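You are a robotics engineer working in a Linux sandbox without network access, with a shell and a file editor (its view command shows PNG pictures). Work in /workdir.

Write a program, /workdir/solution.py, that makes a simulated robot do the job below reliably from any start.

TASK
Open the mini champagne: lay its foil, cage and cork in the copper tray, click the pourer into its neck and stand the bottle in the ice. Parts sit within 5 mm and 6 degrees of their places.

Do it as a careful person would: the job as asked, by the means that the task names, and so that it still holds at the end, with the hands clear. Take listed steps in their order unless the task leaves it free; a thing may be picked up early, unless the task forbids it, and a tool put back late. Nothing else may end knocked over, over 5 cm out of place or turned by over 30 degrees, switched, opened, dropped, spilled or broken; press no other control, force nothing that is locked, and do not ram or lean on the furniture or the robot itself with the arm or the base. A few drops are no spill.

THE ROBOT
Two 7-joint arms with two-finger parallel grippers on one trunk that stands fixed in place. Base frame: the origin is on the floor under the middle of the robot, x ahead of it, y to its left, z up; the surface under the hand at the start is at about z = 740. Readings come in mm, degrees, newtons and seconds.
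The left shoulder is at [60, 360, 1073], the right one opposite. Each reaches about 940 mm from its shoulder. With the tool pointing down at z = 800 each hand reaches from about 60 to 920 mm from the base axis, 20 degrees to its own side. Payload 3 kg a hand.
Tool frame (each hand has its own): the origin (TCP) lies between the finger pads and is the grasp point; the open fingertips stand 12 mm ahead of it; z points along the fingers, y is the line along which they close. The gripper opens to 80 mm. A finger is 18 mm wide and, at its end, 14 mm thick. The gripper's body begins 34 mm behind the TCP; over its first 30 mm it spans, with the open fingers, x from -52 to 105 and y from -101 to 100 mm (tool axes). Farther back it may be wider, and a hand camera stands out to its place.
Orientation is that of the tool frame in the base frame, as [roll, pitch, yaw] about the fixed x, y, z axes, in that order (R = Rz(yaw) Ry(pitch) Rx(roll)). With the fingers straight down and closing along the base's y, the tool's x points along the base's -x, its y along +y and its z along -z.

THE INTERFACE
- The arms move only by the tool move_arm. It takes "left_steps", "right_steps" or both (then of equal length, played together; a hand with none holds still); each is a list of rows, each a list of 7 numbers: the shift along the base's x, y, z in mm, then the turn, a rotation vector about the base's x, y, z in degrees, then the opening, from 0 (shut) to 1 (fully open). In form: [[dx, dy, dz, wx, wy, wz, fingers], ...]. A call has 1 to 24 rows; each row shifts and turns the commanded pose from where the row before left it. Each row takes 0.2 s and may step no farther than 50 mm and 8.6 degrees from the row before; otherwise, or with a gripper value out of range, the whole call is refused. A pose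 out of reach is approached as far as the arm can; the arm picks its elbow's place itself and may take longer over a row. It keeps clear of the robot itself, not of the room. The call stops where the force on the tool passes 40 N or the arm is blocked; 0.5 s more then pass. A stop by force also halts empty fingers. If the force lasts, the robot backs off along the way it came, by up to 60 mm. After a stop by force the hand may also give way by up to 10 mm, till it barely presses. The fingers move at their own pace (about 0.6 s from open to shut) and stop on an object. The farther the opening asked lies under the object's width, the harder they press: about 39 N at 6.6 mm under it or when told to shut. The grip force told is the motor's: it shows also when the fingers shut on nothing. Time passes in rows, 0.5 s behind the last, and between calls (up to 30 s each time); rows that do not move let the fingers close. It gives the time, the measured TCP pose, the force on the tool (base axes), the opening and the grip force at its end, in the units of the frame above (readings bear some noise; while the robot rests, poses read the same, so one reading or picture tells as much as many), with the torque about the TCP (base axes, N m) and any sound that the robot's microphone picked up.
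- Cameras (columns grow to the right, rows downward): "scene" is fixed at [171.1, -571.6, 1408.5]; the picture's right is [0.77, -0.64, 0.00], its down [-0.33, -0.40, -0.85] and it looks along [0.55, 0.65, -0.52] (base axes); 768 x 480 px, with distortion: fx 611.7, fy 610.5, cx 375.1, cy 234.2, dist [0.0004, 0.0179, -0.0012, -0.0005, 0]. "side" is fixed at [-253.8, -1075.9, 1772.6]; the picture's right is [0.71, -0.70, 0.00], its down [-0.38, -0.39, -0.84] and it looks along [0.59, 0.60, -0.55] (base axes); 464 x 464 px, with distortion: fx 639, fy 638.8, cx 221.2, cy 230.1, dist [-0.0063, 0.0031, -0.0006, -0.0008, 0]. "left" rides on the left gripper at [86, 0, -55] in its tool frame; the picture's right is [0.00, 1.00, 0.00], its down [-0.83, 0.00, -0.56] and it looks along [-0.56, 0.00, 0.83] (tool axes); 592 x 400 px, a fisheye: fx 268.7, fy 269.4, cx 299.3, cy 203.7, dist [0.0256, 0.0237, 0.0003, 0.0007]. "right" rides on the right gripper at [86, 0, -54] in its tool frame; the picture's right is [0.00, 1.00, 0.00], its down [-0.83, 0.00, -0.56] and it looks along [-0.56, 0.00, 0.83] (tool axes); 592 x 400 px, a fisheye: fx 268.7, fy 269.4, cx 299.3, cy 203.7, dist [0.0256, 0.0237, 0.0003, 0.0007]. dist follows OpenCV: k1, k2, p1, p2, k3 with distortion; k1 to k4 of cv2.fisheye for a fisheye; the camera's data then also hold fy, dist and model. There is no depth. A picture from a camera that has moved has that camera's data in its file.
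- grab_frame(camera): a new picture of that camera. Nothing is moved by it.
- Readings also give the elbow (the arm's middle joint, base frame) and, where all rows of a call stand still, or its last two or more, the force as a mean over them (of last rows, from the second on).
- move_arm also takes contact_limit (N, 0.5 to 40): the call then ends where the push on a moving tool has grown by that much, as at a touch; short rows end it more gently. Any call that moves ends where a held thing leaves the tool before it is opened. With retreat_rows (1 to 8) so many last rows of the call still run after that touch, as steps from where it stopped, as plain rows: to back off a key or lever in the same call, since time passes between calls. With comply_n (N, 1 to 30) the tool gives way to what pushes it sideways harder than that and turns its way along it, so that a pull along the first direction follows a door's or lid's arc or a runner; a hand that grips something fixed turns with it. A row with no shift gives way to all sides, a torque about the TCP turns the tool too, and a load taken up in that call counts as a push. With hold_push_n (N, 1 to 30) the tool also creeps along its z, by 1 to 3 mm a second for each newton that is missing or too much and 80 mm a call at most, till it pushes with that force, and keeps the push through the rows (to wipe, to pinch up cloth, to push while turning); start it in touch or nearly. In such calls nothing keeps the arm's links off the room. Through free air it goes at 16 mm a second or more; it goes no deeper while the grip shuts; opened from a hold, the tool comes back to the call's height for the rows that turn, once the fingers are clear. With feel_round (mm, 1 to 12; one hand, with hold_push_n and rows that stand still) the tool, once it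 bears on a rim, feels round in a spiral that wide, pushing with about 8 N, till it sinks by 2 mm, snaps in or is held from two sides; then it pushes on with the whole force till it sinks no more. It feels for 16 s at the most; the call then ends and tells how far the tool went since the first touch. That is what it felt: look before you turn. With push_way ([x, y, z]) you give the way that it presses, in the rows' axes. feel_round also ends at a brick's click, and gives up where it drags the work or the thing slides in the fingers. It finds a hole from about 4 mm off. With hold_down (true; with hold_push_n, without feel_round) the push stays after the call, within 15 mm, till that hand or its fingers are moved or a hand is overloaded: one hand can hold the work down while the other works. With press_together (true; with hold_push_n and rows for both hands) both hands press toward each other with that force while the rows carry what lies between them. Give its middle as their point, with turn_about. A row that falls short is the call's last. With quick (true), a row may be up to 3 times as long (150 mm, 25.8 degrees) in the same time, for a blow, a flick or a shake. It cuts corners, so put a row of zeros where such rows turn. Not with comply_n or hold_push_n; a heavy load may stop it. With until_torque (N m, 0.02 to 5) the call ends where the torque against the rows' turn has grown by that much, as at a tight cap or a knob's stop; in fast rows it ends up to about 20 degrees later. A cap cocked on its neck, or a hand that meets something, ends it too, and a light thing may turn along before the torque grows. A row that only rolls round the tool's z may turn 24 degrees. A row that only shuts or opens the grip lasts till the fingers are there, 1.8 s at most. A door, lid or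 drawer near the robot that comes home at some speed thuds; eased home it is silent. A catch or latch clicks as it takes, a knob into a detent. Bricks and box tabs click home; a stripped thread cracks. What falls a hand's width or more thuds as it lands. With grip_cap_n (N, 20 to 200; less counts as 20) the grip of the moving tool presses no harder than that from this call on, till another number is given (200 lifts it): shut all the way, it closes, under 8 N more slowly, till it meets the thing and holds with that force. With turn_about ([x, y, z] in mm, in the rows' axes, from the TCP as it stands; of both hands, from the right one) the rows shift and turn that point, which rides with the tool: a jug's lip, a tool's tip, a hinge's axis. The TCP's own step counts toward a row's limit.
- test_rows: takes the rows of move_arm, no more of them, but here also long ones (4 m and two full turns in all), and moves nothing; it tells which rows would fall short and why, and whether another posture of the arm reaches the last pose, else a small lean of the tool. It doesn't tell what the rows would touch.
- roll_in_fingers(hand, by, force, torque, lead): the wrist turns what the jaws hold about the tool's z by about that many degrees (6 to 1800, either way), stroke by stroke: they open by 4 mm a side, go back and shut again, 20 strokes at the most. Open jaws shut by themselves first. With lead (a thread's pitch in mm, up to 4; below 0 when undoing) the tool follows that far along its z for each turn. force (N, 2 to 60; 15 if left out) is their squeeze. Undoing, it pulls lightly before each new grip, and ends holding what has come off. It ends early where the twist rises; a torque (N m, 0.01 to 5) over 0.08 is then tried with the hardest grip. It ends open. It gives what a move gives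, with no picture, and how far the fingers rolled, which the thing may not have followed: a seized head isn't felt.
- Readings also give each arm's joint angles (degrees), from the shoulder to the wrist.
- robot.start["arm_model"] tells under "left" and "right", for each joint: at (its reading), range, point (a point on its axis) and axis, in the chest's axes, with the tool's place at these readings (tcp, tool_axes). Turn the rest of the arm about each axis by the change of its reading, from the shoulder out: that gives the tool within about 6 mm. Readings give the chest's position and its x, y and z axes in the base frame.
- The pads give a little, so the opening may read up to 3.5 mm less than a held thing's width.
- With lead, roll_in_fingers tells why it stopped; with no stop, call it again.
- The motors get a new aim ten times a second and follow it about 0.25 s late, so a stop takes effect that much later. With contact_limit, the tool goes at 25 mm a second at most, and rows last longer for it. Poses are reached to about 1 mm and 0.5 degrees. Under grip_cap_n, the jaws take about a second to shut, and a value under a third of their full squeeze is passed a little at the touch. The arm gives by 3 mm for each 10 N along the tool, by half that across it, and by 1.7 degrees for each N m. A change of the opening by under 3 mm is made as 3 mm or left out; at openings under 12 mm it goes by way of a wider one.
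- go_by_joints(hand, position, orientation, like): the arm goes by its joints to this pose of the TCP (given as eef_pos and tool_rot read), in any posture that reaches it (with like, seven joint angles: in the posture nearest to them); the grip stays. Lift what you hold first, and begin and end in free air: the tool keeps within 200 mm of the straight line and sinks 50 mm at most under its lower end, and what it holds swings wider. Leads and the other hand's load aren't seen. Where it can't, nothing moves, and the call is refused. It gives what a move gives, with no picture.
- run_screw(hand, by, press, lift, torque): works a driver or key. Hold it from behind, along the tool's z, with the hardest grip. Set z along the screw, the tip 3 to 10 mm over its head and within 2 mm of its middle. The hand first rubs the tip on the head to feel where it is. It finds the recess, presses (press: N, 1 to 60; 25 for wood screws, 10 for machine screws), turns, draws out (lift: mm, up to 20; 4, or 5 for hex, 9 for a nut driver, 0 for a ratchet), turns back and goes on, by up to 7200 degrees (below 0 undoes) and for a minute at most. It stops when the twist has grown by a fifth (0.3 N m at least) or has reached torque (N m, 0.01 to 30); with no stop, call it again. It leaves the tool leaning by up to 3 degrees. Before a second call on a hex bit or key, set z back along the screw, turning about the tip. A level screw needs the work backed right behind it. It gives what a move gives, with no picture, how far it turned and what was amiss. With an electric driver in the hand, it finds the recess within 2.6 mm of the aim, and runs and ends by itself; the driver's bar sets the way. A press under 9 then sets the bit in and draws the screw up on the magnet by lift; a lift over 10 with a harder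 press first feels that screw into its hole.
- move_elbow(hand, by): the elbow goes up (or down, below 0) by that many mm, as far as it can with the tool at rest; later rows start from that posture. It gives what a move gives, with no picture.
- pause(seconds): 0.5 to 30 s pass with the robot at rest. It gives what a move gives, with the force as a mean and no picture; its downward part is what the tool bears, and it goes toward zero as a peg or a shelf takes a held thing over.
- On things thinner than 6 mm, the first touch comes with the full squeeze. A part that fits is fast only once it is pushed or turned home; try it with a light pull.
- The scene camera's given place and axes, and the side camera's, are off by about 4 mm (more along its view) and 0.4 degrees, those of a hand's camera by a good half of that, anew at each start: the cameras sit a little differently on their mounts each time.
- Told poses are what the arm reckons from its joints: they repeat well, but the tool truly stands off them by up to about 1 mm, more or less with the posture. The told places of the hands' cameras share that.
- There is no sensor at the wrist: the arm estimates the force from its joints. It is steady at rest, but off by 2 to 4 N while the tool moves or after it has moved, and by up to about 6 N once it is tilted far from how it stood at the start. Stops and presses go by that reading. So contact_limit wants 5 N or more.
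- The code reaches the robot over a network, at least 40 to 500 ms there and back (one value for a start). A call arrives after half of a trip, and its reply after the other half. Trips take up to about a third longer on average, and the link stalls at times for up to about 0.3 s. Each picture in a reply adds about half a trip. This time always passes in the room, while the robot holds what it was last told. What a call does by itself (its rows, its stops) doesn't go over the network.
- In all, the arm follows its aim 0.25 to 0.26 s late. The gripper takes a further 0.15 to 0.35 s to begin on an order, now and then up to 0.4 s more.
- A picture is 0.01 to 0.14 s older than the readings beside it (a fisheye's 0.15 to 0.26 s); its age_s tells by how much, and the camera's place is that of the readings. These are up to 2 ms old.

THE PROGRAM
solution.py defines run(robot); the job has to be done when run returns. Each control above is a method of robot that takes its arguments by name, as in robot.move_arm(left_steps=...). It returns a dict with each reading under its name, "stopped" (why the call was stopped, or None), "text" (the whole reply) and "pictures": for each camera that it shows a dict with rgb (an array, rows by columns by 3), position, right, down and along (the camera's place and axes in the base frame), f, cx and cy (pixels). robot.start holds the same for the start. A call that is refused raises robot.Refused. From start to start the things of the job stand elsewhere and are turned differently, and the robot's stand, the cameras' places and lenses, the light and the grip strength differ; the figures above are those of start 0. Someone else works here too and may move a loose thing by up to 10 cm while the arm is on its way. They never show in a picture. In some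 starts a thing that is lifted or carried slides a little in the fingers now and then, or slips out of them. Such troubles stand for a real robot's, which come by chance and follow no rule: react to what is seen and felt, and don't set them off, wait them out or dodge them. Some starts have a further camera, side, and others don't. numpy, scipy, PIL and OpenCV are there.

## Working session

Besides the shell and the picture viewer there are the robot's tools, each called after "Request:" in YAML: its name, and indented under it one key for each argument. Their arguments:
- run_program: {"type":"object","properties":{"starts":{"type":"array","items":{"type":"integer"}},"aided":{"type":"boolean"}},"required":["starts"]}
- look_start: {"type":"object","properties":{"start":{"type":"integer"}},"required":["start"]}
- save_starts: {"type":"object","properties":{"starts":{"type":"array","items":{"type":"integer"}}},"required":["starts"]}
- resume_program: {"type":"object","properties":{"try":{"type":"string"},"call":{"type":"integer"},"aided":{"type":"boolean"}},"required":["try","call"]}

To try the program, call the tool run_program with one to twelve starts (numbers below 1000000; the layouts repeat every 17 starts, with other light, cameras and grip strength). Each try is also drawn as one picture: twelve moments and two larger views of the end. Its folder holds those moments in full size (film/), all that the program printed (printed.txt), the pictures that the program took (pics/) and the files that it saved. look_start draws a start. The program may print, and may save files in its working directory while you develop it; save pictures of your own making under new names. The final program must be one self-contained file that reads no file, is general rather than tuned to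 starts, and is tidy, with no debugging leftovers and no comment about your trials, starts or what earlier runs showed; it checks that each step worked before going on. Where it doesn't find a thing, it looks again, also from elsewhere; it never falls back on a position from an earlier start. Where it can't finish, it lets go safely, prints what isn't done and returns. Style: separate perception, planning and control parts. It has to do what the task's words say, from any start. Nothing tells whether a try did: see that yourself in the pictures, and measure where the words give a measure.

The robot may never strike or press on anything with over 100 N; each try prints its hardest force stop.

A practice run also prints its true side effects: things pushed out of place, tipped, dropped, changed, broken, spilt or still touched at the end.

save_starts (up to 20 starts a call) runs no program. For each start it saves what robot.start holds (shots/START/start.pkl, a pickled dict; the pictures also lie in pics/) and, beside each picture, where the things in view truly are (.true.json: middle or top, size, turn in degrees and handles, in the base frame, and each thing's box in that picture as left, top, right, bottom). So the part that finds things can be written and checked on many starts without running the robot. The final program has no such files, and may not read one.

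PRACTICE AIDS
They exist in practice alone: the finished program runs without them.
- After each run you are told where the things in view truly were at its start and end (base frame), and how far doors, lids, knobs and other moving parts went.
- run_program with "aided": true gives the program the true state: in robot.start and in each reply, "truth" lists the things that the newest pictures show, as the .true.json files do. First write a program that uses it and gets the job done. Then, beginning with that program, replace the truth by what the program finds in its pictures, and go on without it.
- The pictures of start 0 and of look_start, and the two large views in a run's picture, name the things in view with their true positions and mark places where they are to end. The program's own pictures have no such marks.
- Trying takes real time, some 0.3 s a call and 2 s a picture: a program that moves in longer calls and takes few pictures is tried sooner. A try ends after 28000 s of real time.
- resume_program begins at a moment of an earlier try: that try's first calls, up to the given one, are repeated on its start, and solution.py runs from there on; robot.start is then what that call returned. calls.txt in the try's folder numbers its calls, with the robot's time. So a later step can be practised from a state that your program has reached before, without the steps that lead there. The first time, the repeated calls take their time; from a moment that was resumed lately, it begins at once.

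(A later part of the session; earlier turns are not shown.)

```bash
cd /workdir; sed -n 301,580p src/c_see.py
```

```text
def calibrate_camera(picture, tool):
    """How a hand's camera sits off its told place, from where it sees the hand's own pads."""
    view = View(picture)
    pads = pad_appearance(tool.local(view.eye))
    guesses = tool @ Pose(lattice(*[np.arange(-10.0, 10.1)] * 3))
    points, _, outward, _ = pads.edges_
    inner, outer = (view.colours(view.project(guesses.place(points + side * outward))).mean(-1) + 0.02 for side in (-0.9, 0.9))
    best = ramp(np.log(outer / inner), 0.05, 0.4).sum(1).argmax()
    seen, _ = pads.fit(guesses[best], [view], (3, 3, 3, 0.2, 0.2, 0.2), tool.axes, (2, 1.2, 0.8))
    return view.pose.inverse() @ tool @ seen.inverse() @ view.pose


class TrayAppearance(Appearance):
    """The tray's rim and the bucket's lip: of each, the outer and the inner side's section (outward, up)."""
    pivot = np.array([TRAY.bucket_x, 0, 0])
    rim = [(-2.4, 2), (0.2, 17.5), (0.1, 20.3)], [(-3, 19.5), (-7.8, 4.5)]
    lip = [(62.8, 96.4)], [(59.4, 96)]

    def __init__(self):
        corners = np.repeat(np.array([(1, 1), (-1, 1), (-1, -1), (1, -1)]) * (TRAY.half - TRAY.corner), 4, axis=0)
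        angles = (np.arange(4)[:, None] * 90 + np.arange(0, 91, 30)).ravel()
        track = [(*corner, 0, angle) for corner, angle in zip(corners, angles)]
        for a, b, angle in zip(corners[3::4], np.roll(corners, -4, 0)[::4], angles[3::4]):
            track += [(*point, 0, angle) for point in np.linspace(a, b, int(np.linalg.norm(b - a) / 7))[1:-1]]
        self.normals = towards(np.array(track)[:, 3])
        self.track = np.array(track)[:, :3] + TRAY.corner * self.normals
        marks = {('ice', 1): self.pivot + 46 * RING[::4] + 88 * UP, ('ice', 0): self.pivot + 74 * RING[::6] + 96 * UP,
                 ('dark', 1): lattice((30, 70, 110), (-52, 0, 52), (TRAY.floor,)),
                 ('copper', 1): (self.track - 2 * self.normals + 12 * UP)[::4],
                 ('dark', 0): (self.track + 20 * self.normals)[1::8], ('copper', 0): (self.track + 12 * self.normals + 9 * UP)[::8]}
        self.marks = [(point, PAINTS.index(paint), wanted) for (paint, wanted), points in marks.items() for point in points]

    probes = EdgedAppearance.probes

    def outline(self, pose, eye):
        eye, edges = pose.local(eye), []
        bucket = drum(59, 0, TRAY.bucket_top, x=TRAY.bucket_x)
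        for track, normals, widening, sections in ((self.track, self.normals, np.sign(self.normals.round(3)), self.rim),
                                                   (self.pivot, RING, RING, self.lip)):
            for section, sign in zip(map(np.array, sections), (1, -1)):
                points = track + section[:, :1, None] * widening + section[:, 1:, None] * UP
                lean = sign * np.sum((points - eye) * normals, -1) / (eye[2] - points[..., 2])
                points = points[lean.argmax(0), np.arange(len(normals))]
                hidden = bucket.entry(eye, unit(points - eye)) < np.linalg.norm(points - eye, axis=1)
                keep = ~hidden if sections is self.rim else lean[0] > -0.2
                edges.append((points[keep], np.cross(UP, normals)[keep], sign * normals[keep], np.zeros(keep.sum(), int)))
        return tuple(map(np.concatenate, zip(*edges)))

    def guesses(self, views):
        ice = sum(view.read(AREA[:, None] + 46 * RING[::4] + 88 * UP, PAINTS.index('ice'))[0].sum(1) for view in views)
        return (Pose(AREA[np.argsort(-ice)[:30], None], about(UP, HEADINGS)) @ Pose(-self.pivot)).flat()


def leaflet_appearance():
    """The leaflet's light, printed face against the table; the origin is under its lower edge."""
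    half, slope = LEAFLET.half_width, LEAFLET.slope
    edges = edge((-half, 0, 3), (half, 0, 3), -slope, 'light', 7)
    for side in (-half, half):
        edges += edge((side, 0, 3), side * EX + 3 * UP + 150 * slope, np.sign(side) * EX, 'light', 7)
    face = [(x * EX + up * slope, PAINTS.index('busy'), 1) for x, up in lattice(np.linspace(-170, 170, 6), (50, 130, 210))]
    return EdgedAppearance(edges, (0, 0, 0), 11, face)


@cache
def appearance_of(shape, above=0.0):
    return TrayAppearance() if shape is TRAY else leaflet_appearance() if shape is LEAFLET else RoundAppearance(shape, above)


def plain_surface(view, seeds):
    """For each point of AREA: 1 if the view shows the plain surface that the seeds lie on, -1 if not, 0 if hidden."""
    level = np.log(blurred(view.image, 1.2) + 0.02)
    plain = (np.hypot(*np.gradient(level.mean(2))) < 0.02) & (np.ptp(level, axis=2) < 0.16)
    _, patches = cv2.connectedComponents(cv2.erode(plain.astype(np.uint8), np.ones((3, 3))), connectivity=4)
    points = np.vstack([seeds, AREA])
    pixels = view.project(points)
    shown, (u, v) = view.shows(points, pixels), view.index(pixels)
    patch, level = patches[v, u] * shown, level[v, u].mean(-1)
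    sown = np.flatnonzero(patch[:len(seeds)])
    if len(sown) < 8:
        return np.zeros(len(AREA))
    unusual = np.abs(level - np.median(level[sown]))
    same = np.isin(patch, patch[sown][unusual[sown] < 0.15]) & (unusual < 0.45)
    return np.where(same, 1, -1 * shown)[len(seeds):]


def label_evidence(pose, view):
    """For each degree round the bottle: above zero where the view shows the label, below where it shows glass."""
    normals = towards(np.arange(360.0))
    points = pose.place((BOTTLE.radius * normals[:, None] + np.outer(LABEL_HEIGHTS, UP)).reshape(-1, 3))
    label, shown = (a.reshape(360, -1) for a in view.read(points, PAINTS.index('label')))
    eye = pose.local(view.eye)
    facing = normals @ unit(eye * (1, 1, 0)) - BOTTLE.radius / np.hypot(*eye[:2])
    face_on = 0.05 * ramp(facing, 0.25, 0.6) + ramp(facing, 0.6, 0.9) ** 2
    side_on = ramp(angle_between(unit(eye - UP * np.mean(LABEL_HEIGHTS)), UP), 22, 45)
    return face_on * side_on * ramp(np.linalg.norm(eye), 120, 300) * np.mean(2 * label - shown, 1)


def resting_poses(shape, middles, ground):
    """The ways in which a loose part may rest with its middle over these points: a stack for each way."""
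    lying = about(UP, HEADINGS[::2]) @ about(EY, 90)
    return [shape.resting(middles[:, None], axes, ground[:, None]).flat() for axes in (np.eye(3)[None], HEAD_DOWN[None], lying)]


class Scene:
    """What is known of the things and of the table."""
    FOUND = 0.45    # the least match at which a thing counts as seen

    def __init__(self):
        self.poses = {}     # of the things that stand by themselves
        self.bases = {FOIL: BOTTLE, CAGE: BOTTLE, CORK: BOTTLE, POURER: STAND}
        self.sightings = {}
        self.label = np.zeros(360)
        self.bare = np.zeros(len(AREA))

    def whole(self, thing):
        return self.bases.get(thing, thing)

    def pose(self, thing):
        base = self.whole(thing)
        return self.poses[base] @ Pose(UP * SEATS.get((thing, base), 0))

    def shape(self, thing):
        return dressed(thing, tuple(part for part, base in self.bases.items() if base is thing))

    def solids(self, *without):
        things = [t for t in (*self.poses, *self.bases) if self.whole(t) in self.poses and not {t, self.whole(t)} & {*without}]
        return [solid.moved(self.pose(thing)) for thing in things for solid in thing.solids]

    def put(self, thing, pose):
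        """Notes that a thing has come to stand somewhere else."""
        self.take(thing)
        self.poses[thing] = pose

    def take(self, thing):
        self.label *= 0.1 if thing is BOTTLE else 1
        self.sightings.pop(self.whole(thing), None)
        self.bases.pop(thing, None)
        self.poses.pop(thing, None)

    def seat(self, part, base):
        self.take(part)
        self.bases[part] = base

    def settled(self, shape, pose):
        """The pose at which a thing comes to rest that is let go at this one."""
        if shape in (TRAY, LEAFLET, STAND):
            return Pose((*pose.at[:2], TABLE), about(UP, pose.yaw))
        tilt, tilts = angle_between(pose.z, UP), np.array((0, 180, *shape.tilts))
        rest = tilts[np.argmin(np.abs(tilts - tilt) + 15 * (tilts % 180 == 0))]
        centre = shape.middle(pose) if rest % 180 else pose.at + pose.z * shape.length * (rest > 0)
        return shape.resting(centre, about(unit(np.cross(UP, pose.z)), rest - tilt) @ pose.axes, self.ground(centre[None])[0])

    def misplacement(self, thing):
        """How far the farther end of a thing is from where it belongs in the tray."""
        ends = np.outer((0, thing.length), UP)
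        return level_distance(self.pose(thing).place(ends), (self.pose(TRAY) @ IN_TRAY[thing]).place(ends)).max() + 50 * (
            self.pose(thing).z @ IN_TRAY[thing].z < 0.9)

    def label_is_clear(self):
        """Whether an edge of the label has been seen squarely, so that the bottle's turn is well known."""
        beside = np.arange(4, 14)
        return max(min(self.label[edge - side * beside].mean(), -self.label[edge + side * beside].mean())
                   for edge, side in zip(LABEL_EDGES, (-1, 1))) > 0.2

    def ground(self, points):
        """The height of what a part would rest on at these points."""
        local = self.poses[TRAY].local(points)
        in_tray = np.all(np.abs(local[:, :2]) < TRAY.half, axis=1)
        off = level_distance(local, (TRAY.bucket_x, 0, 0))
        return TABLE + np.select([off < TRAY.well_radius - 8, off < TRAY.bucket_radius - 8, in_tray], [TRAY.well_floor, TRAY.ice, TRAY.floor])

    def table(self):
        """Where in AREA the table is known to be, as a grid."""
        table = binary_closing(self.bare.reshape(len(AREA_X), -1) > 0)
        shadowed = TRAY.solids[1].moved(self.poses[TRAY]).distance(AREA) < 60
        return table | (binary_fill_holes(table) & shadowed.reshape(table.shape))

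    def room(self, without):
        """For each point of AREA: how far it is from the table's edge and from anything else on the table."""
        room = distance_transform_edt(self.table()).ravel() * CELL
        for solid in self.solids(without):
            room = np.minimum(room, solid.distance(AREA + 10 * UP))
        return room

    def clutter_distance(self):
        """For each point of AREA: how far it is from whatever stands behind the bare part of the table."""
        table = self.table()
        return distance_transform_edt(table | ~np.maximum.accumulate(table, axis=0)).ravel() * CELL

    def map_table(self, view):
        tray = appearance_of(TRAY)
        seeds = self.poses[TRAY].place(tray.track + 30 * tray.normals)
        self.bare += plain_surface(view.behind(self.solids()), seeds)
        for thing, pose in self.poses.items():
            footprint = np.min([solid.distance(pose.local(AREA)) for solid in thing.solids], axis=0)
            self.bare[footprint < 18] = 1

    def in_sight(self, thing, view):
        view = view.behind(self.solids(thing))
        return appearance_of(self.shape(thing)).share_shown(self.poses[thing], view) > 0.55

    def refine(self, thing, pose, views, above=0.0):
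        if thing in (TRAY, LEAFLET):
            spread = (4, 4, 0.7, 0.1, 0.1, 2)
        elif thing in (BOTTLE, STAND):
            spread = (4, 4, 0.7, 0.4, 0.4, 0.001)
        else:
            spread = (4, 4, 0.7, 0.5, 0.5, 0.001) if abs(pose.z[2]) > 0.7 else (4, 4, 0.7, 0.001, 8, 8)
        frame = np.eye(3) if abs(pose.z[2]) > 0.7 else about(UP, bearing(pose.z))
        return appearance_of(self.shape(thing), above).fit(pose, views, spread, frame)

    def confirm(self, thing, view):
        """Measures a thing at about its known place. False if it is not there."""
        appearance, known = appearance_of(self.shape(thing)), self.settled(thing, self.poses[thing])
        view = view.behind(self.solids(thing))
        swing = 4 if thing in (TRAY, LEAFLET) else 20 if abs(known.z[2]) < 0.7 else 0
        pose, match = appearance.search(known.shifted(lattice(*[(0, -5, 5, -10, 10)] * 2, [0])), [view], 5, swing)
        if match < self.FOUND:
            return False
        pose, _ = self.refine(thing, pose, [view])
        earlier = self.sightings.get(thing, [])[-2:] if pose.near(known, 5, 12) else []
        if earlier:
            pose, _ = self.refine(thing, known, earlier + [view])
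        self.note(thing, pose, earlier + [view])
        return True

    def note(self, thing, pose, views):
        known = self.poses.get(thing)
        moved = known is None or not pose.near(known, 12, 6)
        if thing is TRAY and known is not None and moved:
            for other in [t for t in IN_TRAY if t in self.poses and self.ground(self.poses[t].at[None])[0] > TABLE]:
                self.put(other, pose @ known.inverse() @ self.poses[other])
        if thing is BOTTLE:
            self.label = self.label * (0.02 if moved else 1) + sum(label_evidence(pose, view) for view in views[0 if moved else -1:])
            stripe = ramp(np.abs(wrap(np.arange(360) - np.mean(LABEL_EDGES))) - np.ptp(LABEL_EDGES) / 2, 2, -2)
            score = np.array([self.label @ np.roll(stripe, shift) for shift in range(360)])
            best = towards(np.arange(360.0)[score > score.max() - 0.002 * np.ptp(score) - 1e-9])
            shift = int(np.rint(bearing(best.sum(0))))
            pose, self.label = pose @ Pose(axes=about(UP, shift)), np.roll(self.label, -shift)
        else:
            pose = self.settled(thing, pose)
        self.poses[thing], self.sightings[thing] = pose, views

    def find(self, thing, views):
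        """Looks for a thing anywhere in the views. False if it is not seen."""
        appearance = appearance_of(self.shape(thing))
        clear = [view.behind(self.solids(thing, TRAY), blank=True).behind(self.solids(thing)) for view in views]
        if thing is TRAY:
            ways = [(appearance.guesses(views), 10)]
        elif thing is LEAFLET:
            around = AREA[::2][np.abs(level_distance(AREA[::2], self.poses[TRAY].at) - 205) < 125]
            around = around[np.rint(around[:, 0] / CELL) % 2 == 0]
            facing = bearing(around - self.poses[TRAY].at)[:, None] - 90 + np.arange(-60, 61, 8)
            ways = [(Pose(around[:, None], about(UP, facing)).flat(), 8)]
        elif thing in (BOTTLE, STAND):
            ways = [(Pose(AREA), 0)]
        else:
            middles = (AREA[:, None] + lattice(*[(0, CELL / 2)] * 2, [0])).reshape(-1, 3)
            ground = self.ground(middles)
            probes = middles[:, None] + (ground[:, None] - TABLE + np.array([14, 30]))[..., None] * UP
            paint = PAINTS.index(thing.paints[-1])
            likely = np.argsort(-sum(view.read(probes, paint)[0].max(1) for view in clear))[:600]
            ways = list(zip(resting_poses(thing, middles[likely], ground[likely]), (0, 0, 20)))
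        found = []
        for guesses, swing in ways:
            pose, match = appearance.search(guesses, clear, 22 if thing is LEAFLET else CELL, swing)
            if match > self.FOUND:
                pose, support = self.refine(thing, pose, clear)
                if support > 0.4:
                    found.append((support + appearance.match(pose[None], clear)[0], pose))
        if found:
            self.note(thing, max(found, key=lambda way: way[0])[1], [view.behind(self.solids(thing)) for view in views])
        return bool(found)

    def is_seated(self, part, base, view):
        """Whether the view shows a part on this base rather than the base without it."""
        others = tuple(other for other, under in self.bases.items() if under is base and other is not part)
        view, above = view.behind(self.solids(base, part)), SEATS[part, base] - 3
        on, off = (appearance_of(dressed(base, parts), above).match(self.poses[base][None], [view])[0] for parts in (others + (part,), others))
        return on > off
```

```bash
cd /workdir; sed -n 1,340p src/d_plan.py
```

```text
# ======================================================================================
# Planning
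# ======================================================================================

LEAST_GAP = 2.5         # between the hand and anything that it is not to touch
ROOMY_GAP = 14.0        # more room than this gains nothing
SWING_GAP = 30.0        # while the arm swings by its joints
WRIST_BERTH = 113.0     # the robot keeps a wrist's centre this far from the balls that cover the other arm
FAR = 35.0              # distances are not worked out beyond this
ROW_SHIFT, ROW_TURN = 35.0, 7.0
TRAY_SHIFT, TRAY_TURN = 42.0, 23.0      # by which the tray may be slid; it then still counts as in its place
SPINS = Pose(axes=about(UP, HEADINGS))

# No camera watches the room beside the robot, so the arms stay out of it. There is least room on
# the left, where the elbow is therefore carried inside its shoulder.
SIDES = [box((160, 375, 1360), (1500, 1500, 2500)), box((140, 425, 900), (400, 1500, 1360)),
         box((-900, 525, 0), (1500, 1500, 2500)), box((-900, -1500, 0), (1500, -780, 2500))]
ELBOW_SWING = {'left': 0.4, 'right': 0.0}     # sine of its angle off the vertical


class NoWay(Exception):
    """No motion was found that is in reach and clear of everything."""


class Arm:
    """Kinematics of one arm, for stacks of joint angles."""

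    def __init__(self, start, side):
        model = start['arm_model'][side]
        chest = Pose(start['chest position'], np.array(start['chest axes']).T)
        self.side = side
        self.zero = np.array(model['at'])
        self.low, self.high = np.array(model['range']).T
        self.points = chest.place(np.array(model['point']))
        self.axes = unit(np.array(model['axis']) @ chest.axes.T)
        self.tool = chest @ Pose(model['tcp'], Rotation.from_matrix(np.array(model['tool_axes']).T).as_matrix())
        self.shoulder = self.points[0]
        self.column = drum(122, TABLE, self.shoulder[2] + 70).moved(Pose(self.shoulder * (1, 1, 0)))
        self.inward = -np.sign(self.shoulder[1])
        self.cross = np.cross(np.eye(3), self.axes[:, None])
        self.swing = ELBOW_SWING[side]
        self.shunned = []   # postures at which the arm was stopped, or to which it would not go

    def forward(self, joints):
        """The tool's pose, and a point and the axis of each joint."""
        angle = np.radians(joints - self.zero)[..., None, None]
        spins = np.eye(3) + np.sin(angle) * self.cross + (1 - np.cos(angle)) * (self.cross @ self.cross)
        shifts = self.points - (spins @ self.points[..., None])[..., 0]
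        rot, at = np.eye(3), np.zeros(3)
        points, axes = [], []
        for i in range(7):
            at, rot = at + (rot @ shifts[..., i, :, None])[..., 0], rot @ spins[..., i, :, :]
            points.append(at + rot @ self.points[i])
            axes.append(rot @ self.axes[i])
        return Pose(at, rot) @ self.tool, np.stack(points, -2), np.stack(axes, -2)

    def approach(self, joints, goal, rounds, swing=None):
        """Joint angles that put the tool at `goal`, and by how far they miss it."""
        for _ in range(rounds):
            tool, points, axes = self.forward(joints)
            miss = np.concatenate([goal.at - tool.at, 3.5 * turn_of(goal.axes @ np.swapaxes(tool.axes, -1, -2))], -1)
            slopes = np.concatenate([np.cross(axes, tool.at[..., None, :] - points), 200 * axes], -1)
            inverse = slopes @ np.linalg.inv(np.swapaxes(slopes, -1, -2) @ slopes + 30 * np.eye(6))
            step = (inverse @ miss[..., None])[..., 0]
            if swing is not None:
                elbow, wrist = points[..., 3, :] - self.shoulder, unit(points[..., 5, :] - self.shoulder)
                inward = self.inward * unit(np.cross(UP, wrist))
                pull = np.sum(np.cross(axes, elbow[..., None, :]) * inward[..., None, :], -1) * (np.arange(7) < 3)
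                pull = pull - (inverse @ (np.swapaxes(slopes, -1, -2) @ pull[..., None]))[..., 0]
                lack = swing * np.linalg.norm(np.cross(elbow, wrist), axis=-1) - np.sum(elbow * inward, -1)
                step = step + pull * (lack / (np.sum(pull * pull, -1) + 5000))[..., None]
            step = np.degrees(step)
            joints = joints + step * 20 / np.maximum(np.abs(step).max(-1, keepdims=True), 20)
            joints = np.clip(joints, self.low, self.high)
        return joints, np.linalg.norm(miss, axis=-1)

    def near(self, joints, goal):
        """The posture for a goal that is nearest to the given one, with the elbow in its usual place."""
        return self.approach(self.approach(joints, goal, 22, self.swing)[0], goal, 4)[0]

    def solve(self, goals):
        """A natural posture for each goal, and its strain (infinite if out of reach)."""
        joints = np.tile([70 * self.swing, 35, -70 * self.swing, 100, 0, 60, 0], (len(goals), 1))
        now = self.forward(joints[0])[0]
        swing = wrap(bearing(goals.at - 200 * goals.z - self.shoulder) - bearing(now.at - self.shoulder))
        joints[:, 0] += swing * self.axes[0, 2]
        now, _, axes = self.forward(joints)
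        middle = (self.low[6] + self.high[6]) / 2
        roll = np.sum(turn_of(goals.axes @ np.swapaxes(now.axes, -1, -2)) * axes[:, 6], -1)
        joints[:, 6] = middle + 0.8 * wrap(roll - middle)
        joints, miss = self.approach(self.near(joints, goals), goals, 1)
        return joints, np.where(miss < 1, self.strain(joints), np.inf)

    def track(self, joints, path):
        """The postures that rows along `path` lead to, and the worst strain among them."""
        postures, worst = [], 0.0
        for goal in path:
            reached, miss = self.approach(joints, goal, 4)
            worst = max(worst, self.strain(reached))
            if miss > 1.5 or np.abs(reached - joints).max() > 25 or worst == np.inf:
                return None, np.inf
            postures.append(joints := reached)
        return np.array(postures), worst

    def strain(self, joints):
        """Zero for an easy posture; grows near the joints' ends, at full stretch and near shunned postures."""
        low, high = self.low.copy(), self.high.copy()
        low[3], high[5] = 28.0, 150.0
        room = np.minimum(joints - low, high - joints)
        doubt = sum(2 * ramp(np.abs(joints - posture).max(-1), 30, 5) for posture in self.shunned)
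        return np.where(room.min(-1) < 7, np.inf, np.sum(np.maximum(1 - room / 28, 0) ** 2, -1) + doubt)

    def links(self, joints):
        """Balls that cover the arm from the elbow to the wrist: centres and radii."""
        tool, points, axes = self.forward(joints)
        elbow, wrist, along, across = points[..., 3, :], points[..., 5, :], axes[..., 4, :], axes[..., 5, :]
        back = along * np.sign(np.sum(along * (elbow - wrist), -1, keepdims=True))
        balls = [(elbow + 58 * axes[..., 3, :], 60), (elbow - 58 * axes[..., 3, :], 60),
                 (points[..., 2, :] * 0.8 + self.shoulder * 0.2, 65), (wrist + 300 * back, 65), (wrist + 215 * back, 62),
                 (wrist + 150 * back - 70 * across, 45), (wrist + 80 * back - 80 * across, 45),
                 (wrist - 70 * across, 60), (wrist, 58), (tool.at - 215 * tool.z, 52)]
        return np.stack([centre for centre, _ in balls], -2), np.array([radius for _, radius in balls], float)

    def solids(self, joints, width):
        balls = [ball(*pair) for pair in zip(*self.links(joints))]
        return hand_solids(self.forward(joints)[0], width) + balls + [self.column]


def clearance(solids, tools, skin, floor=TABLE - 1.5):
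    """The least distance from the solids and the table to points that ride with each of the tool poses."""
    points = tools.place(skin)
    low, high = points.min(1), points.max(1)
    least = np.minimum(low[:, 2] - floor, FAR)
    for solid in solids:
        bottom, top = solid.bounds()
        near = (np.maximum(low - top, bottom - high).max(1) < least) & (least > 0)
        if near.any():
            least[near] = np.minimum(least[near], solid.distance(points[near]).min(1))
    return least


BODY_SKIN = np.concatenate([solid.skin(9 if solid.bounds()[1][2] > -60 else 15) for solid in HAND_BODY])
BODY_SKIN = BODY_SKIN[np.min([solid.distance(BODY_SKIN) for solid in HAND_BODY], axis=0) > -0.5]
FINGER_ROOM = 5.0       # fingers need less room than the rest: they work next to things


@cache
def finger_skin(width):
    return np.concatenate([solid.skin(9) for solid in fingers(width)])


def hand_gap(solids, tools, width):
    """How much room the hand has at each of these poses."""
    if len(tools) > 200:
        return np.concatenate([hand_gap(solids, tools[i:i + 200], width) for i in range(0, len(tools), 200)])
    finger_gap = clearance(solids, tools, finger_skin(width))
    return np.minimum(clearance(solids, tools, BODY_SKIN), finger_gap + FINGER_ROOM * (finger_gap >= LEAST_GAP))


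def crowding(gap):
    return np.where(gap < LEAST_GAP, np.inf, 2 * np.maximum(1 - gap / ROOMY_GAP, 0) ** 2)


def sweep(a, b, long_way=False, shift=ROW_SHIFT, angle=ROW_TURN):
    """Poses from a to b that turn about the vertical and tilt about the closing line."""
    spin = wrap(bearing(b.axes[:, 1]) - bearing(a.axes[:, 1]))
    spin -= 360 * np.sign(spin) * long_way
    rest = turn_of((about(UP, spin) @ a.axes).T @ b.axes)
    rows = max(np.linalg.norm(b.at - a.at) / shift, (abs(spin) + np.linalg.norm(rest)) / angle)
    if rows < 1e-4:
        return []
    share = np.linspace(0, 1, int(np.ceil(rows)) + 1)[1:]
    return list(Pose(a.at + np.outer(share, b.at - a.at), about(UP, share * spin) @ a.axes @ turn(np.outer(share, rest))))


def at_least(pose, height):
    return pose.shifted(UP * max(height - pose.at[2], 0))


def backed(tool, by):
    return tool.shifted(-by * tool.z)


@dataclass(frozen=True)
class Grip:
    """How a thing is taken and carried."""
    spots: tuple        # height on its axis and offset of the TCP towards the hand, the best first
    opening: float
    squeezes: tuple     # the next is used when the fingers have slid off
    lift: float         # how far it is raised before it is carried off
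    standoff: float = 50.0
    tilts: tuple = tuple(np.arange(-180, 180, 7.5))
    spin_costs: tuple = (0.0,) * len(HEADINGS)      # for each of SPINS about the thing's axis

    @cache
    def holds(self, shape):
        """The poses that the thing may have in the tool's frame, and the cost of each."""
        poses, costs = [], []
        for rank, (height, offset) in enumerate(self.spots):
            for tilt in self.tilts:
                grasp = Pose((-offset * np.sign(tilt), 0, height), hand_frame(0, tilt))[None]
                pads = grasp.place(finger_skin(width_across(shape, height)))[0]
                fits = np.min(level_distance(pads, 0) - np.interp(pads[:, 2], shape.heights, shape.radii, 0, 0)) > -1
                gap = clearance(shape.solids, grasp, BODY_SKIN, -np.inf)[0]
                if fits and gap > LEAST_GAP and (20 < abs(tilt) < 160 or not offset):
                    poses.append(grasp.inverse())
                    costs.append(0.1 * rank + crowding(2 * gap) / 4)
        return join(poses), np.array(costs)


def width_across(shape, height):
    return 2 * shape.radius_at(height + np.linspace(-7, 7, 8)).max()


def fits_between(shape, height, width):
    """Whether fingers that read this width may be holding the shape at this height."""
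    return -4.5 < width - width_across(shape, height) < 2.5


GENTLE, FIRM = (20, 26, 32, 200), (200,)
OFF_THE_WIRES = tuple(np.interp(np.abs(HEADINGS % 90 - 45), (5, 15, 25, 35), (8, 3, 0.2, 0)))     # a wire digs into a pad and sticks
GRIPS = {FOIL: Grip(((33, 0), (28, 0)), 54, GENTLE, 64),
         CAGE: Grip(((29, 0), (29, 4)), 47, FIRM, 56, spin_costs=OFF_THE_WIRES),
         CORK: Grip(((32, 0), (32, 4), (28, 0), (2, 0), (2, 9), (-3, 0)), 42, FIRM, 42),
         POURER: Grip(((38, 0), (28, 3)), 43, FIRM, 46),
         BOTTLE: Grip(((176, 0),), 54, FIRM, 10, standoff=70)}
BODY_GRIP = Grip(((83, 3),), FULL_OPENING, FIRM, 5, standoff=75, tilts=(-90,))
WALL_GRIP = Grip(((80, 46),), 52, FIRM, 0, standoff=110, tilts=(-30, -15, 0, 15, 30))     # across the bucket's wall and the ice


@dataclass
class Load:
    """A thing in the hand."""
    shape: Round
    held: Pose      # in the tool's frame
    grip: Grip
    base: Round = None      # what it was taken off

    def gap(self, solids, tools):
        heights = np.linspace(0, self.shape.length, 3 + int(self.shape.length // 12))
        rings = np.concatenate([RING[::5] * self.shape.radius_at(h) + UP * h for h in heights])
        return clearance(solids, tools, self.held.place(rings), floor=TABLE - ROOMY_GAP)

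    def solids(self, tool):
        return [solid.moved(tool @ self.held) for solid in self.shape.solids]

    def slid(self, width):
        """The load as it must have slid along its axis for the fingers to be this far apart."""
        gripped = self.held.inverse().at[2]
        fitting = [h for h in np.arange(self.shape.length) if fits_between(self.shape, h, width)]
        height = min([gripped] * int(fits_between(self.shape, gripped, width)) + fitting, key=lambda h: abs(h - gripped), default=gripped)
        return replace(self, held=self.held @ Pose(UP * (gripped - height)))


@dataclass(eq=False)
class Goal:
    """The poses at which a thing may be put, in the frame of the thing `anchor` (or of the robot)."""
    places: Pose
    costs: np.ndarray   # for each place, and for each of SPINS by which the thing is turned off it
    rise: float         # from how far above it the thing is lowered
    anchor: object = None
    leans: tuple = ()   # ways in which it may be let go leaning: angles across and along the closing line


@dataclass
class Transfer:
    """How a thing is taken for the way to a goal."""
    load: Load
    goal: Goal
    pick: Pose
    posture: np.ndarray     # of the arm as it waits and looks before the pick
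    cost: float


def travel(first, last):
    """The cost of going from one posture to another; a wrist that has to flip over makes it dear."""
    return np.sum(((last - first) / (300, 300, 300, 300, 150, 300, 280)) ** 2, -1)


def leant(tools, shape, places, lean):
    """Tool poses that tip a standing thing over the edge of its lower end."""
    along = unit(tools.axes[..., 1] * (1, 1, 0))
    way = unit(lean[0] * np.cross(along, UP) + lean[1] * along)
    end = 0 if places.flat().z[0, 2] > 0 else -1
    pivot = places.at + places.z * shape.heights[end] + shape.radii[end] * way
    return Pose(pivot, turn(np.cross(UP, way) * np.hypot(*lean))) @ tools.shifted(-pivot)


class Planner:
    """Finds motions for one arm among the given solids."""

    def __init__(self, arm, solids, frames=None):
        self.arm, self.solids, self.frames = arm, solids + [arm.column], frames or {}

    def places(self, goal):
        return self.frames.get(goal.anchor, Pose()) @ goal.places

    def arm_gap(self, postures):
        centres, radii = self.arm.links(postures)
        gaps = [centres[..., 2] - TABLE] + [solid.distance(centres) for solid in self.solids]
        wrist_gaps = [solid.distance(centres[..., -2, :]) - WRIST_BERTH for solid in self.solids if solid.pad]
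        return np.min([(np.min(gaps, axis=0) - radii).min(-1), *wrist_gaps], axis=0)

    def outreach(self, postures):
        """How deep the arm reaches into the room at the robot's sides."""
        centres, radii = self.arm.links(postures)
        return np.max([radii - side.distance(centres) for side in SIDES], axis=(0, -1))

    def rate(self, tools, width):
        """The cost of each tool pose, and a posture for it."""
        cost, postures = np.full(len(tools), np.inf), np.zeros((len(tools), 7))
        free = np.linalg.norm(backed(tools, 207).at - self.arm.shoulder, axis=1) < 820
        if free.any():
            cost[free] = crowding(hand_gap(self.solids, tools[free], width))
        free = np.isfinite(cost)
        if free.any():
            postures[free], strain = self.arm.solve(tools[free])
            cost[free] += strain + crowding(self.arm_gap(postures[free]) / 2)
            cost[free] += crowding(LEAST_GAP - self.outreach(postures[free]) / 4)
        return cost, postures

    def follow(self, joints, path, width, load=None, spare=0.0):
        """The cost of a path from this posture, and the posture at its end."""
        if not path:
            return 0.0, joints
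        postures, cost = self.arm.track(joints, path)
        if postures is None:
            return np.inf, None
        tools = join(path)
        gap = min(hand_gap(self.solids, tools, width).min(), self.arm_gap(postures).min() / 2)
        if load:
            gap = min(gap, load.gap(self.solids, tools).min())
        if self.outreach(postures).max() > max(self.outreach(joints), 0):
            return np.inf, None
        return cost + crowding(gap - spare), postures[-1]

    def route(self, joints, start, goal, width, load=None):
        """The lowest good way through the air: its cost, its poses and the posture at its end."""
        best = np.inf, None, None
        spin = wrap(bearing(goal.axes[:, 1]) - bearing(start.axes[:, 1]))
```

```bash
cd /workdir; sed -n 341,669p src/d_plan.py
```

```text
        low, high = sorted((start.at[2], goal.at[2]))
        for long_way in (False, True)[:1 + (abs(spin) > 50)]:
            for height in (low, (low + high) / 2, high, high + 40, high + 100, high + 170):
                a, b = at_least(start, height), at_least(goal, height)
                path = sweep(start, a) + sweep(a, b, long_way) + sweep(b, goal)
                cost, posture = self.follow(joints, path, width, load, spare=1.5)
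                cost += (height - low) / 400 + long_way * 0.3
                if cost < best[0]:
                    best = cost, path, posture
                if best[0] < (height - low) / 400 + 0.5:
                    return best
        return best

    def swing_clear(self, joints, goal, width):
        """Whether the arm can go straight by its joints from one posture to the other."""
        if self.arm.strain(goal) >= 2:
            return False
        postures = np.linspace(joints, goal, 3 + int(np.abs(goal - joints).max() / 4))
        tools, outreach = self.arm.forward(postures)[0], self.outreach(postures)
        straight = np.linspace(tools.at[0], tools.at[-1], len(postures))
        return (np.linalg.norm(tools.at - straight, axis=1).max() < 170 and tools.at[:, 2].min() > straight[:, 2].min() - 35
                and outreach.max() < max(outreach[0] + 1, 0)
                and self.arm_gap(postures).min() > SWING_GAP and hand_gap(self.solids, tools, width).min() > SWING_GAP)

    def swings(self, first, last, width, choices):
        """Postures by which the arm can swing from one posture to the other, or None; so many stops between are tried."""
        if self.swing_clear(first, last, width):
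            return [last]
        chance = np.random.default_rng(0)
        stops = first + chance.uniform(-0.1, 1.1, (1500, 1)) * (last - first) + chance.normal(0, (30, 15, 8, 15, 20, 15, 15), (1500, 7))
        stops += chance.normal(0, 25, (1500, 1)) * (1, 0, -1, 0, 0, 0, 0)
        stops = stops[np.isfinite(self.arm.strain(stops)) & (self.outreach(stops) < max(self.outreach(first), 0))]
        stops = stops[np.argsort(np.linalg.norm(stops - first, axis=1) + np.linalg.norm(stops - last, axis=1))]
        early, late = [], []
        for stop in stops[:choices]:
            leaves, arrives = self.swing_clear(first, stop, width), self.swing_clear(stop, last, width)
            if leaves and arrives:
                return [stop, last]
            for a, b in [(stop, b) for b in late[:8] if leaves] + [(a, stop) for a in early[:8] if arrives]:
                if self.swing_clear(a, b, width):
                    return [a, b, last]
            early += [stop] * int(leaves)
            late += [stop] * int(arrives)

    def ways_out(self, joints, width):
        """Paths from this posture into free air, each with the posture at its end."""
        tool = self.arm.forward(joints)[0]
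        home = unit((self.arm.shoulder - tool.at) * (1, 1, 0))
        for height, back in ((220, 0), (280, 0), (280, 70), (160, 0), (340, 70), (220, 100), (340, 150), (280, -70), (0, 0)):
            high = at_least(tool, TABLE + height)
            end = high.shifted(back * home)
            if hand_gap(self.solids, end[None], width)[0] > SWING_GAP:
                for path in (sweep(tool, high) + sweep(high, end), sweep(tool, end)):
                    cost, posture = self.follow(joints, path, width)
                    if cost < np.inf and self.arm_gap(posture) > SWING_GAP:
                        yield path, posture
                        break

    def journey(self, joints, posture, width):
        """How an empty hand gets into a posture: legs that are lists of poses, or postures to swing to."""
        if self.arm.swing and joints[1] < 1:
            # The elbow is behind the shoulder; it comes over the top while the arm is turned inward.
            stops = [np.array([*arm, 0, 70, joints[6]]) for arm in ((-15, -20, 78, 128), (77, 3, -5, 124))]
            if all(self.swing_clear(a, b, width) for a, b in zip([joints] + stops, stops)):
                return stops + self.journey(stops[-1], posture, width)
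        start, goal = self.arm.forward(joints)[0], self.arm.forward(posture)[0]
        cost, path, reached = self.route(joints, start, goal, width)
        if cost < 2.5 and np.abs(reached - posture).max() < 20:
            return [path]
        pairs = list(product(*[islice(self.ways_out(end, width), 3) for end in (joints, posture)]))
        for choices in (0, 500):
            for (leaving, first), (arriving, last) in pairs[::4] if choices else pairs:
                if stops := self.swings(first, last, width, choices):
                    return [leaving, *stops, arriving[-2::-1] + [goal]]
        if path is None:
            raise NoWay(f'the {self.arm.side} arm has no clear way')
        return [path]

    def stations(self, tools, width):
        """Costs and postures for tool poses by thing, by spin about the thing's axis and by hold.

        Where the thing lies on its side, only the spins with a level closing line count.
        """
        slant = np.abs(tools.axes[..., 2, 1])
        level = (slant < slant.min(1, keepdims=True) + 0.02) & (tools.z[..., 2] < 0.05)
        costs, postures = np.full(level.shape, np.inf), np.zeros(level.shape + (7,))
        costs[level], postures[level] = self.rate(tools[level], width)
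        costs += 0.5 * (1 + tools.z[..., 2])
        if self.arm.side == 'left':     # it comes from its own side and leaves the middle to the right arm
            costs += 3 * (1 - tools.z @ towards(-55))
        return costs, postures

    def pickings(self, things, held, grip):
        tools = things[:, None, None] @ SPINS[:, None] @ held.inverse()
        costs, postures = self.stations(tools, grip.opening)
        return tools, costs + np.array(grip.spin_costs)[:, None], postures

    def placings(self, shape, held, goal, width):
        """Tool poses, costs and postures at a goal, by place and lean, by spin and by hold; and the place of each."""
        places = self.places(goal)[:, None, None]
        level = places @ SPINS[:, None] @ held.inverse()
        variants = [level] + [leant(level, shape, places, lean) for lean in goal.leans]
        tools = Pose(np.concatenate([v.at for v in variants]), np.concatenate([v.axes for v in variants]))
        leaning = np.repeat([0] + [0.2 + np.hypot(*lean) / 14 for lean in goal.leans], len(places))
        foot = (CAMERA.inverse() @ held).at - goal.rise * (tools.axes @ CAMERA.axes)[..., 2, :]
        unseen = angle_between(unit(foot), UP) > 42
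        costs, postures = self.stations(tools, width)
        return tools, costs + leaning[:, None, None] + 1.5 * unseen, postures, np.tile(np.arange(len(places)), len(variants))

    def onward(self, shape, grip, things, goal):
        """For each pose of a thing and each of SPINS: the cost of bringing it from there to the goal."""
        held, hold_costs = grip.holds(shape)
        picking = self.pickings(things, held, grip)[1]
        usable, count = np.isfinite(picking).any((0, 1)), len(HEADINGS)
        if not usable.any():
            return np.full((len(things), count), np.inf)
        _, placing, _, sites = self.placings(shape, held[usable], goal, grip.opening)
        after = np.array([np.min(placing + np.roll(goal.costs[sites], spin, 1)[..., None], (0, 1)) for spin in range(count)])
        picking = (picking + hold_costs)[..., usable]
        return np.array([np.min(np.roll(picking, -spin, 1) + after, (1, 2)) for spin in range(count)]).T

    def carriage(self, joints, start, place, load, rise):
        """The cost of carrying a load to a place and leaving it there, and the way to above that place."""
        width, above = load.grip.opening, place.shifted(rise * UP)
        cost, path, joints = self.route(joints, start, above, width, load)
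        for leg in (sweep(above, place, shift=20), sweep(place, backed(place, load.grip.standoff), shift=20)):
            if cost < np.inf:
                more, joints = self.follow(joints, leg, width)
                cost = max(cost, more)
        return cost, path

    def transfer(self, shape, pose, grip, goal):
        """The best way to take a thing for this goal, or None."""
        held, hold_costs = grip.holds(shape)
        picks, pick_costs, postures = (a[0] for a in self.pickings(pose[None], held, grip))
        for hold in np.flatnonzero(np.isfinite(pick_costs).any(0)):
            shut = finger_skin(width_across(shape, held[hold].inverse().at[2]) - 3)
            pick_costs[clearance(self.solids, picks[:, hold], shut) < 0, hold] = np.inf
        usable = np.flatnonzero(np.isfinite(pick_costs).any(0))
        if not len(usable):
            return None
        places, place_costs, end_postures, sites = self.placings(shape, held[usable], goal, grip.opening)
        spin, hold = np.nonzero(np.isfinite(pick_costs))
        site, end_spin, end_hold = np.nonzero(np.isfinite(place_costs))
        i, j = np.nonzero(hold[:, None] == usable[end_hold])
        picks, places = picks[spin, hold], places[site, end_spin, end_hold]
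        costs = (pick_costs[spin, hold] + hold_costs[hold])[i] + place_costs[site, end_spin, end_hold][j]
        costs += travel(postures[spin, hold][i], end_postures[site, end_spin, end_hold][j])
        costs += goal.costs[sites[site[j]], end_spin[j] - spin[i]]
        best, tried = None, {}
        for k in np.argsort(costs)[:np.isfinite(costs).sum()]:
            if sum(tried.values()) >= 60 or (best and (costs[k] > best.cost - 0.3 or sum(tried.values()) >= 16)):
                break
            ends = ('pick', i[k]), ('place', j[k])
            if any(tried.get(end, 0) >= 2 for end in ends):
                continue
            tried.update({end: tried.get(end, 0) + 1 for end in ends})
            pick, posture, load = picks[i[k]], postures[spin[i[k]], hold[i[k]]], Load(shape, held[hold[i[k]]], grip)
            lifted = pick.shifted(grip.lift * UP)
            reach_cost, waiting = self.follow(posture, sweep(pick, backed(pick, grip.standoff), shift=17), grip.opening)
            lift_cost, raised = self.follow(posture, sweep(pick, lifted), grip.opening)
            if reach_cost + lift_cost < np.inf:
                cost = costs[k] + max(reach_cost, lift_cost, self.carriage(raised, lifted, places[j[k]], load, goal.rise)[0]) / 2
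                if cost < (best.cost if best else np.inf):
                    best = Transfer(replace(load, held=pick.inverse() @ pose), goal, pick, waiting, cost)
        return best

    def delivery(self, joints, tool, load, goal):
        """Where the held thing is to be let go, in the goal's frame, and the way to above there."""
        places, costs, postures, sites = self.placings(load.shape, load.held[None], goal, load.grip.opening)
        places, costs = places.flat(), (costs + goal.costs[sites, :, None] + travel(joints, postures)).ravel()
        best = np.inf, None, None
        for k in np.argsort(costs)[:min(np.isfinite(costs).sum(), 14)]:
            if costs[k] < best[0] - 0.3:
                cost, path = self.carriage(joints, tool, places[k], load, goal.rise)
                best = min(best, (costs[k] + cost / 2, places[k] @ load.held, path), key=lambda way: way[0])
        if best[0] == np.inf:
            raise NoWay(f'there is no clear way to put down the {load.shape.name}')
        return self.frames.get(goal.anchor, Pose()).inverse() @ best[1], best[2]

    def tow(self, tray, place):
        """The best way to take the tray by its bucket for sliding it to another place, or None."""
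        (height, radius), width = WALL_GRIP.spots[0], WALL_GRIP.opening
        headings, tilts, sides = lattice(HEADINGS, WALL_GRIP.tilts, (-90, 90)).T
        grasps = Pose(radius * towards(headings + sides) + (TRAY.bucket_x, 0, height), hand_frame(headings, tilts))
        grasps = grasps[clearance(TRAY.solids, grasps, BODY_SKIN, -np.inf) > 2 * LEAST_GAP]
        picks, ends = tray @ grasps, place @ grasps
        (costs, postures), (end_costs, _) = self.rate(picks, width), self.rate(ends, width)
        # The fingers pass on little torque, so they should be on the line of the friction under the tray.
        start, end = (pose.place(TRAY.weight_centre[None])[0] for pose in (tray, place))
        arc = TRAY.bearing_radius * np.radians(wrap(place.yaw - tray.yaw))
        lever = (TRAY.bearing_radius * arc + np.cross(start - picks.at, end - start)[:, 2]) / np.hypot(level_distance(start, end), arc)
        costs += end_costs + (lever / 30) ** 2 + 1 + picks.z[:, 2]
        for k in np.argsort(costs)[:min(np.isfinite(costs).sum(), 30)]:
            rise, waiting = self.follow(postures[k], sweep(picks[k], backed(picks[k], WALL_GRIP.standoff)), width)
            slide, _ = self.follow(postures[k], sweep(picks[k], ends[k]) + sweep(ends[k], backed(ends[k], WALL_GRIP.standoff)), width)
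            if rise + slide < np.inf:
                return Transfer(Load(TRAY, grasps[k].inverse(), WALL_GRIP), None, picks[k], waiting, costs[k])

    def lookout(self, target, distance, used, fronts):
        """A posture from which the camera sees the target: from one of `fronts`, and away from the places already used."""
        headings, tilts = lattice(HEADINGS, (25, 10, -10, -35, -60)).T
        axes = hand_frame(headings, tilts) @ CAMERA.axes
        cameras = Pose(target - distance * axes[..., 2], axes)
        costs, postures = self.rate(cameras @ CAMERA.inverse(), FULL_OPENING)
        for solid in self.solids:
            costs += 3 * np.array([solid.entry(camera.at, camera.z) < distance - 30 for camera in cameras])
        for eye in used:
            costs += 2 * ramp(np.linalg.norm(cameras.at - eye, axis=1), distance / 2, 0)
        costs += (angle_between(-cameras.z[:, None], fronts).min(1) / 40) ** 2
        if costs.min() == np.inf:
            raise NoWay('there is no place to look from')
        return postures[costs.argmin()]


def spread_out(costs, count, apart):
    """The indices of the cheapest points of AREA that lie at least `apart` from each other."""
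    costs, chosen = costs.copy(), []
    while len(chosen) < count and costs.min() < np.inf:
        chosen.append(costs.argmin())
        costs[level_distance(AREA, AREA[chosen[-1]]) < apart] = np.inf
    return np.array(chosen, int)


def shortfall(value, wanted, scale):
    return np.maximum((wanted - value) / scale, 0) ** 2


def free_spin(places, costs, rise, anchor=None):
    return Goal(places, np.zeros((len(places), len(HEADINGS))) + np.reshape(costs, (-1, 1)), rise, anchor)


def filling_cost(arm, solids, tray):
    """How hard it is for an arm to put the parts into the tray at this pose; under 1 if it has many good ways for each."""
    planner, total = Planner(arm, solids + [solid.moved(tray) for solid in TRAY.solids], {TRAY: tray}), 0.0
    for part in PARTS:
        held, hold_costs = GRIPS[part].holds(part)
        steep = (IN_TRAY[part] @ held.inverse()).z[:, 2] < -0.6
        costs = planner.placings(part, held[steep], tray_goal(part, False), GRIPS[part].opening)[1] + hold_costs[steep]
        total += 1 / (0.05 + np.exp(-2 * costs).sum())
        planner.solids += [solid.moved(tray @ IN_TRAY[part]) for solid in part.solids]
    return total


def tray_in_reach(scene, arm):
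    """Where the tray is to be slid, a little, so that the arm reaches the parts' places; None if it may stay."""
    tray, solids = scene.pose(TRAY), scene.solids(TRAY, BOTTLE, *PARTS)
    best = filling_cost(arm, solids, tray) - 1, None
    if best[0] < 0:
        return None
    room, rim = scene.room(TRAY).reshape(len(AREA_X), -1), appearance_of(TRAY).track

    def gap(pose):
        cells = np.clip(np.rint((pose.place(rim) - AREA[0])[:, :2] / CELL).astype(int), 0, np.array(room.shape) - 1)
        return room[tuple(cells.T)].min()

    nearer = bearing(arm.shoulder - tray.at)
    for spin in np.linspace(-TRAY_TURN, TRAY_TURN, 5):
        places = (Pose(tray.at + share * TRAY_SHIFT * towards(nearer + aside), about(UP, spin) @ tray.axes)
                  for share in (1, 0.5) for aside in (0, -25, 25, -50, 50))
        for place in islice((place for place in places if gap(place) >= min(gap(tray), 20)), 1):
            cost = filling_cost(arm, solids, place) + 0.4 * abs(spin) / TRAY_TURN
            best = min(best, (cost, place), key=lambda way: way[0])
    return best[1]


def work_goal(scene, shoulder):
    """Where the bottle may be opened: in easy reach of the arm at `shoulder`, and out of that arm's ways."""
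    reach = level_distance(AREA, shoulder)
    costs = shortfall(-reach, -690, 60) + shortfall(reach, 520, 60) + level_distance(AREA, scene.pose(BOTTLE).at) / 400
    for site in [scene.pose(POURER).at] + [(scene.pose(TRAY) @ place).at for place in IN_TRAY.values()]:
        way = (site - shoulder) * (1, 1, 0)
        nearest = shoulder + np.outer(np.clip((AREA - shoulder) @ way / (way @ way), 0, 1), way)
        aside = level_distance(AREA, nearest) * np.sign(np.cross(way, AREA - shoulder)[:, 2])
        costs += shortfall(aside, 180, 60)
    room = scene.room(BOTTLE)
    costs += np.where(room < 45, np.inf, shortfall(room, 70, 30))
    spots = spread_out(costs, 16, 25)
    return free_spin(Pose(AREA[spots]), costs[spots], BODY_GRIP.lift)


def staging_spots(scene, thing, near, shoulder, others):
    """Free spots of the table at which a thing may be set down to be taken in another way."""
    reach, room = level_distance(AREA, shoulder), scene.room(thing)
    costs = shortfall(-reach, -640, 60) + shortfall(reach, 500, 60) + level_distance(AREA, near) / 500
    costs += np.where(room < 50, np.inf, shortfall(room, 90, 40)) + shortfall(scene.clutter_distance(), 170, 50)
    costs += shortfall(np.min([solid.distance(AREA + 60 * UP) for solid in others], axis=0), 150, 50)
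    in_place = thing is BOTTLE and room[level_distance(AREA, near).argmin()] > 35
    return [near * (1, 1, 0) + TABLE * UP] * int(in_place) + list(AREA[spread_out(costs, 3, 70)])


def rest_goal(shape, spots):
    """Any way of putting a thing down at these spots."""
    ways = [np.eye(3)[None]] + [HEAD_DOWN[None], about(UP, HEADINGS) @ about(EY, 90)] * (shape.name != BOTTLE.name)
    return free_spin(join([shape.resting(spot, axes, TABLE) for spot in spots for axes in ways]), 0, 15)


def tray_goal(thing, keep_yaw):
    costs = np.where(HEADINGS == 0, 0, np.inf if keep_yaw else 0)[None]
    if thing is BOTTLE:
        return Goal(IN_TRAY[thing][None], costs, TRAY.bucket_top - TRAY.well_floor + 26, TRAY)
    return Goal(IN_TRAY[thing][None], costs, TRAY.bucket_top + 4, TRAY, tuple((0, lean) for lean in (-6, 6, -12, 12, -18, 18, -23, 23)))


NECK_GOAL = free_spin(Pose(UP * SEATS[POURER, BOTTLE])[None], 0, 42, BOTTLE)


def plan_transfer(planner, shape, pose, grip, goal, spots):
    """The next move that brings a thing towards its goal: directly, or by standing or laying it on the table first."""
    best = planner.transfer(shape, pose, grip, replace(goal, leans=()))
    if goal.leans and (best is None or best.cost > 1.5):
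        best = planner.transfer(shape, pose, grip, goal) or best
    if best:
        return replace(best, goal=goal)
    upright = planner.places(goal).axes[0]
    for spot in spots:
        standing = shape.resting(spot, upright[None], TABLE)
        stand = Goal(standing, planner.onward(shape, grip, standing, goal), 10 if shape.name == BOTTLE.name else 25)
        if np.isinf(goal.costs).any():
            stand.costs += (wrap(HEADINGS) / 70) ** 2
        if pose.z @ upright[:, 2] < 0.7:
            stand.leans = tuple((lean, 0) for lean in (-8, 8, -16, 16, -23, 23))
        if best := shape is not POURER and planner.transfer(shape, pose, grip, stand):
            return best
        lying = about(UP, HEADINGS) @ about(EY, 90)
        settled = shape.resting(spot, about(UP, HEADINGS) @ about(EY, shape.tilts[0]), TABLE)
        later = planner.onward(shape, grip, settled, goal if shape is POURER else stand).min(1)
        if best := planner.transfer(shape, pose, grip, free_spin(shape.resting(spot, lying, TABLE), later, 25)):
            return best
```

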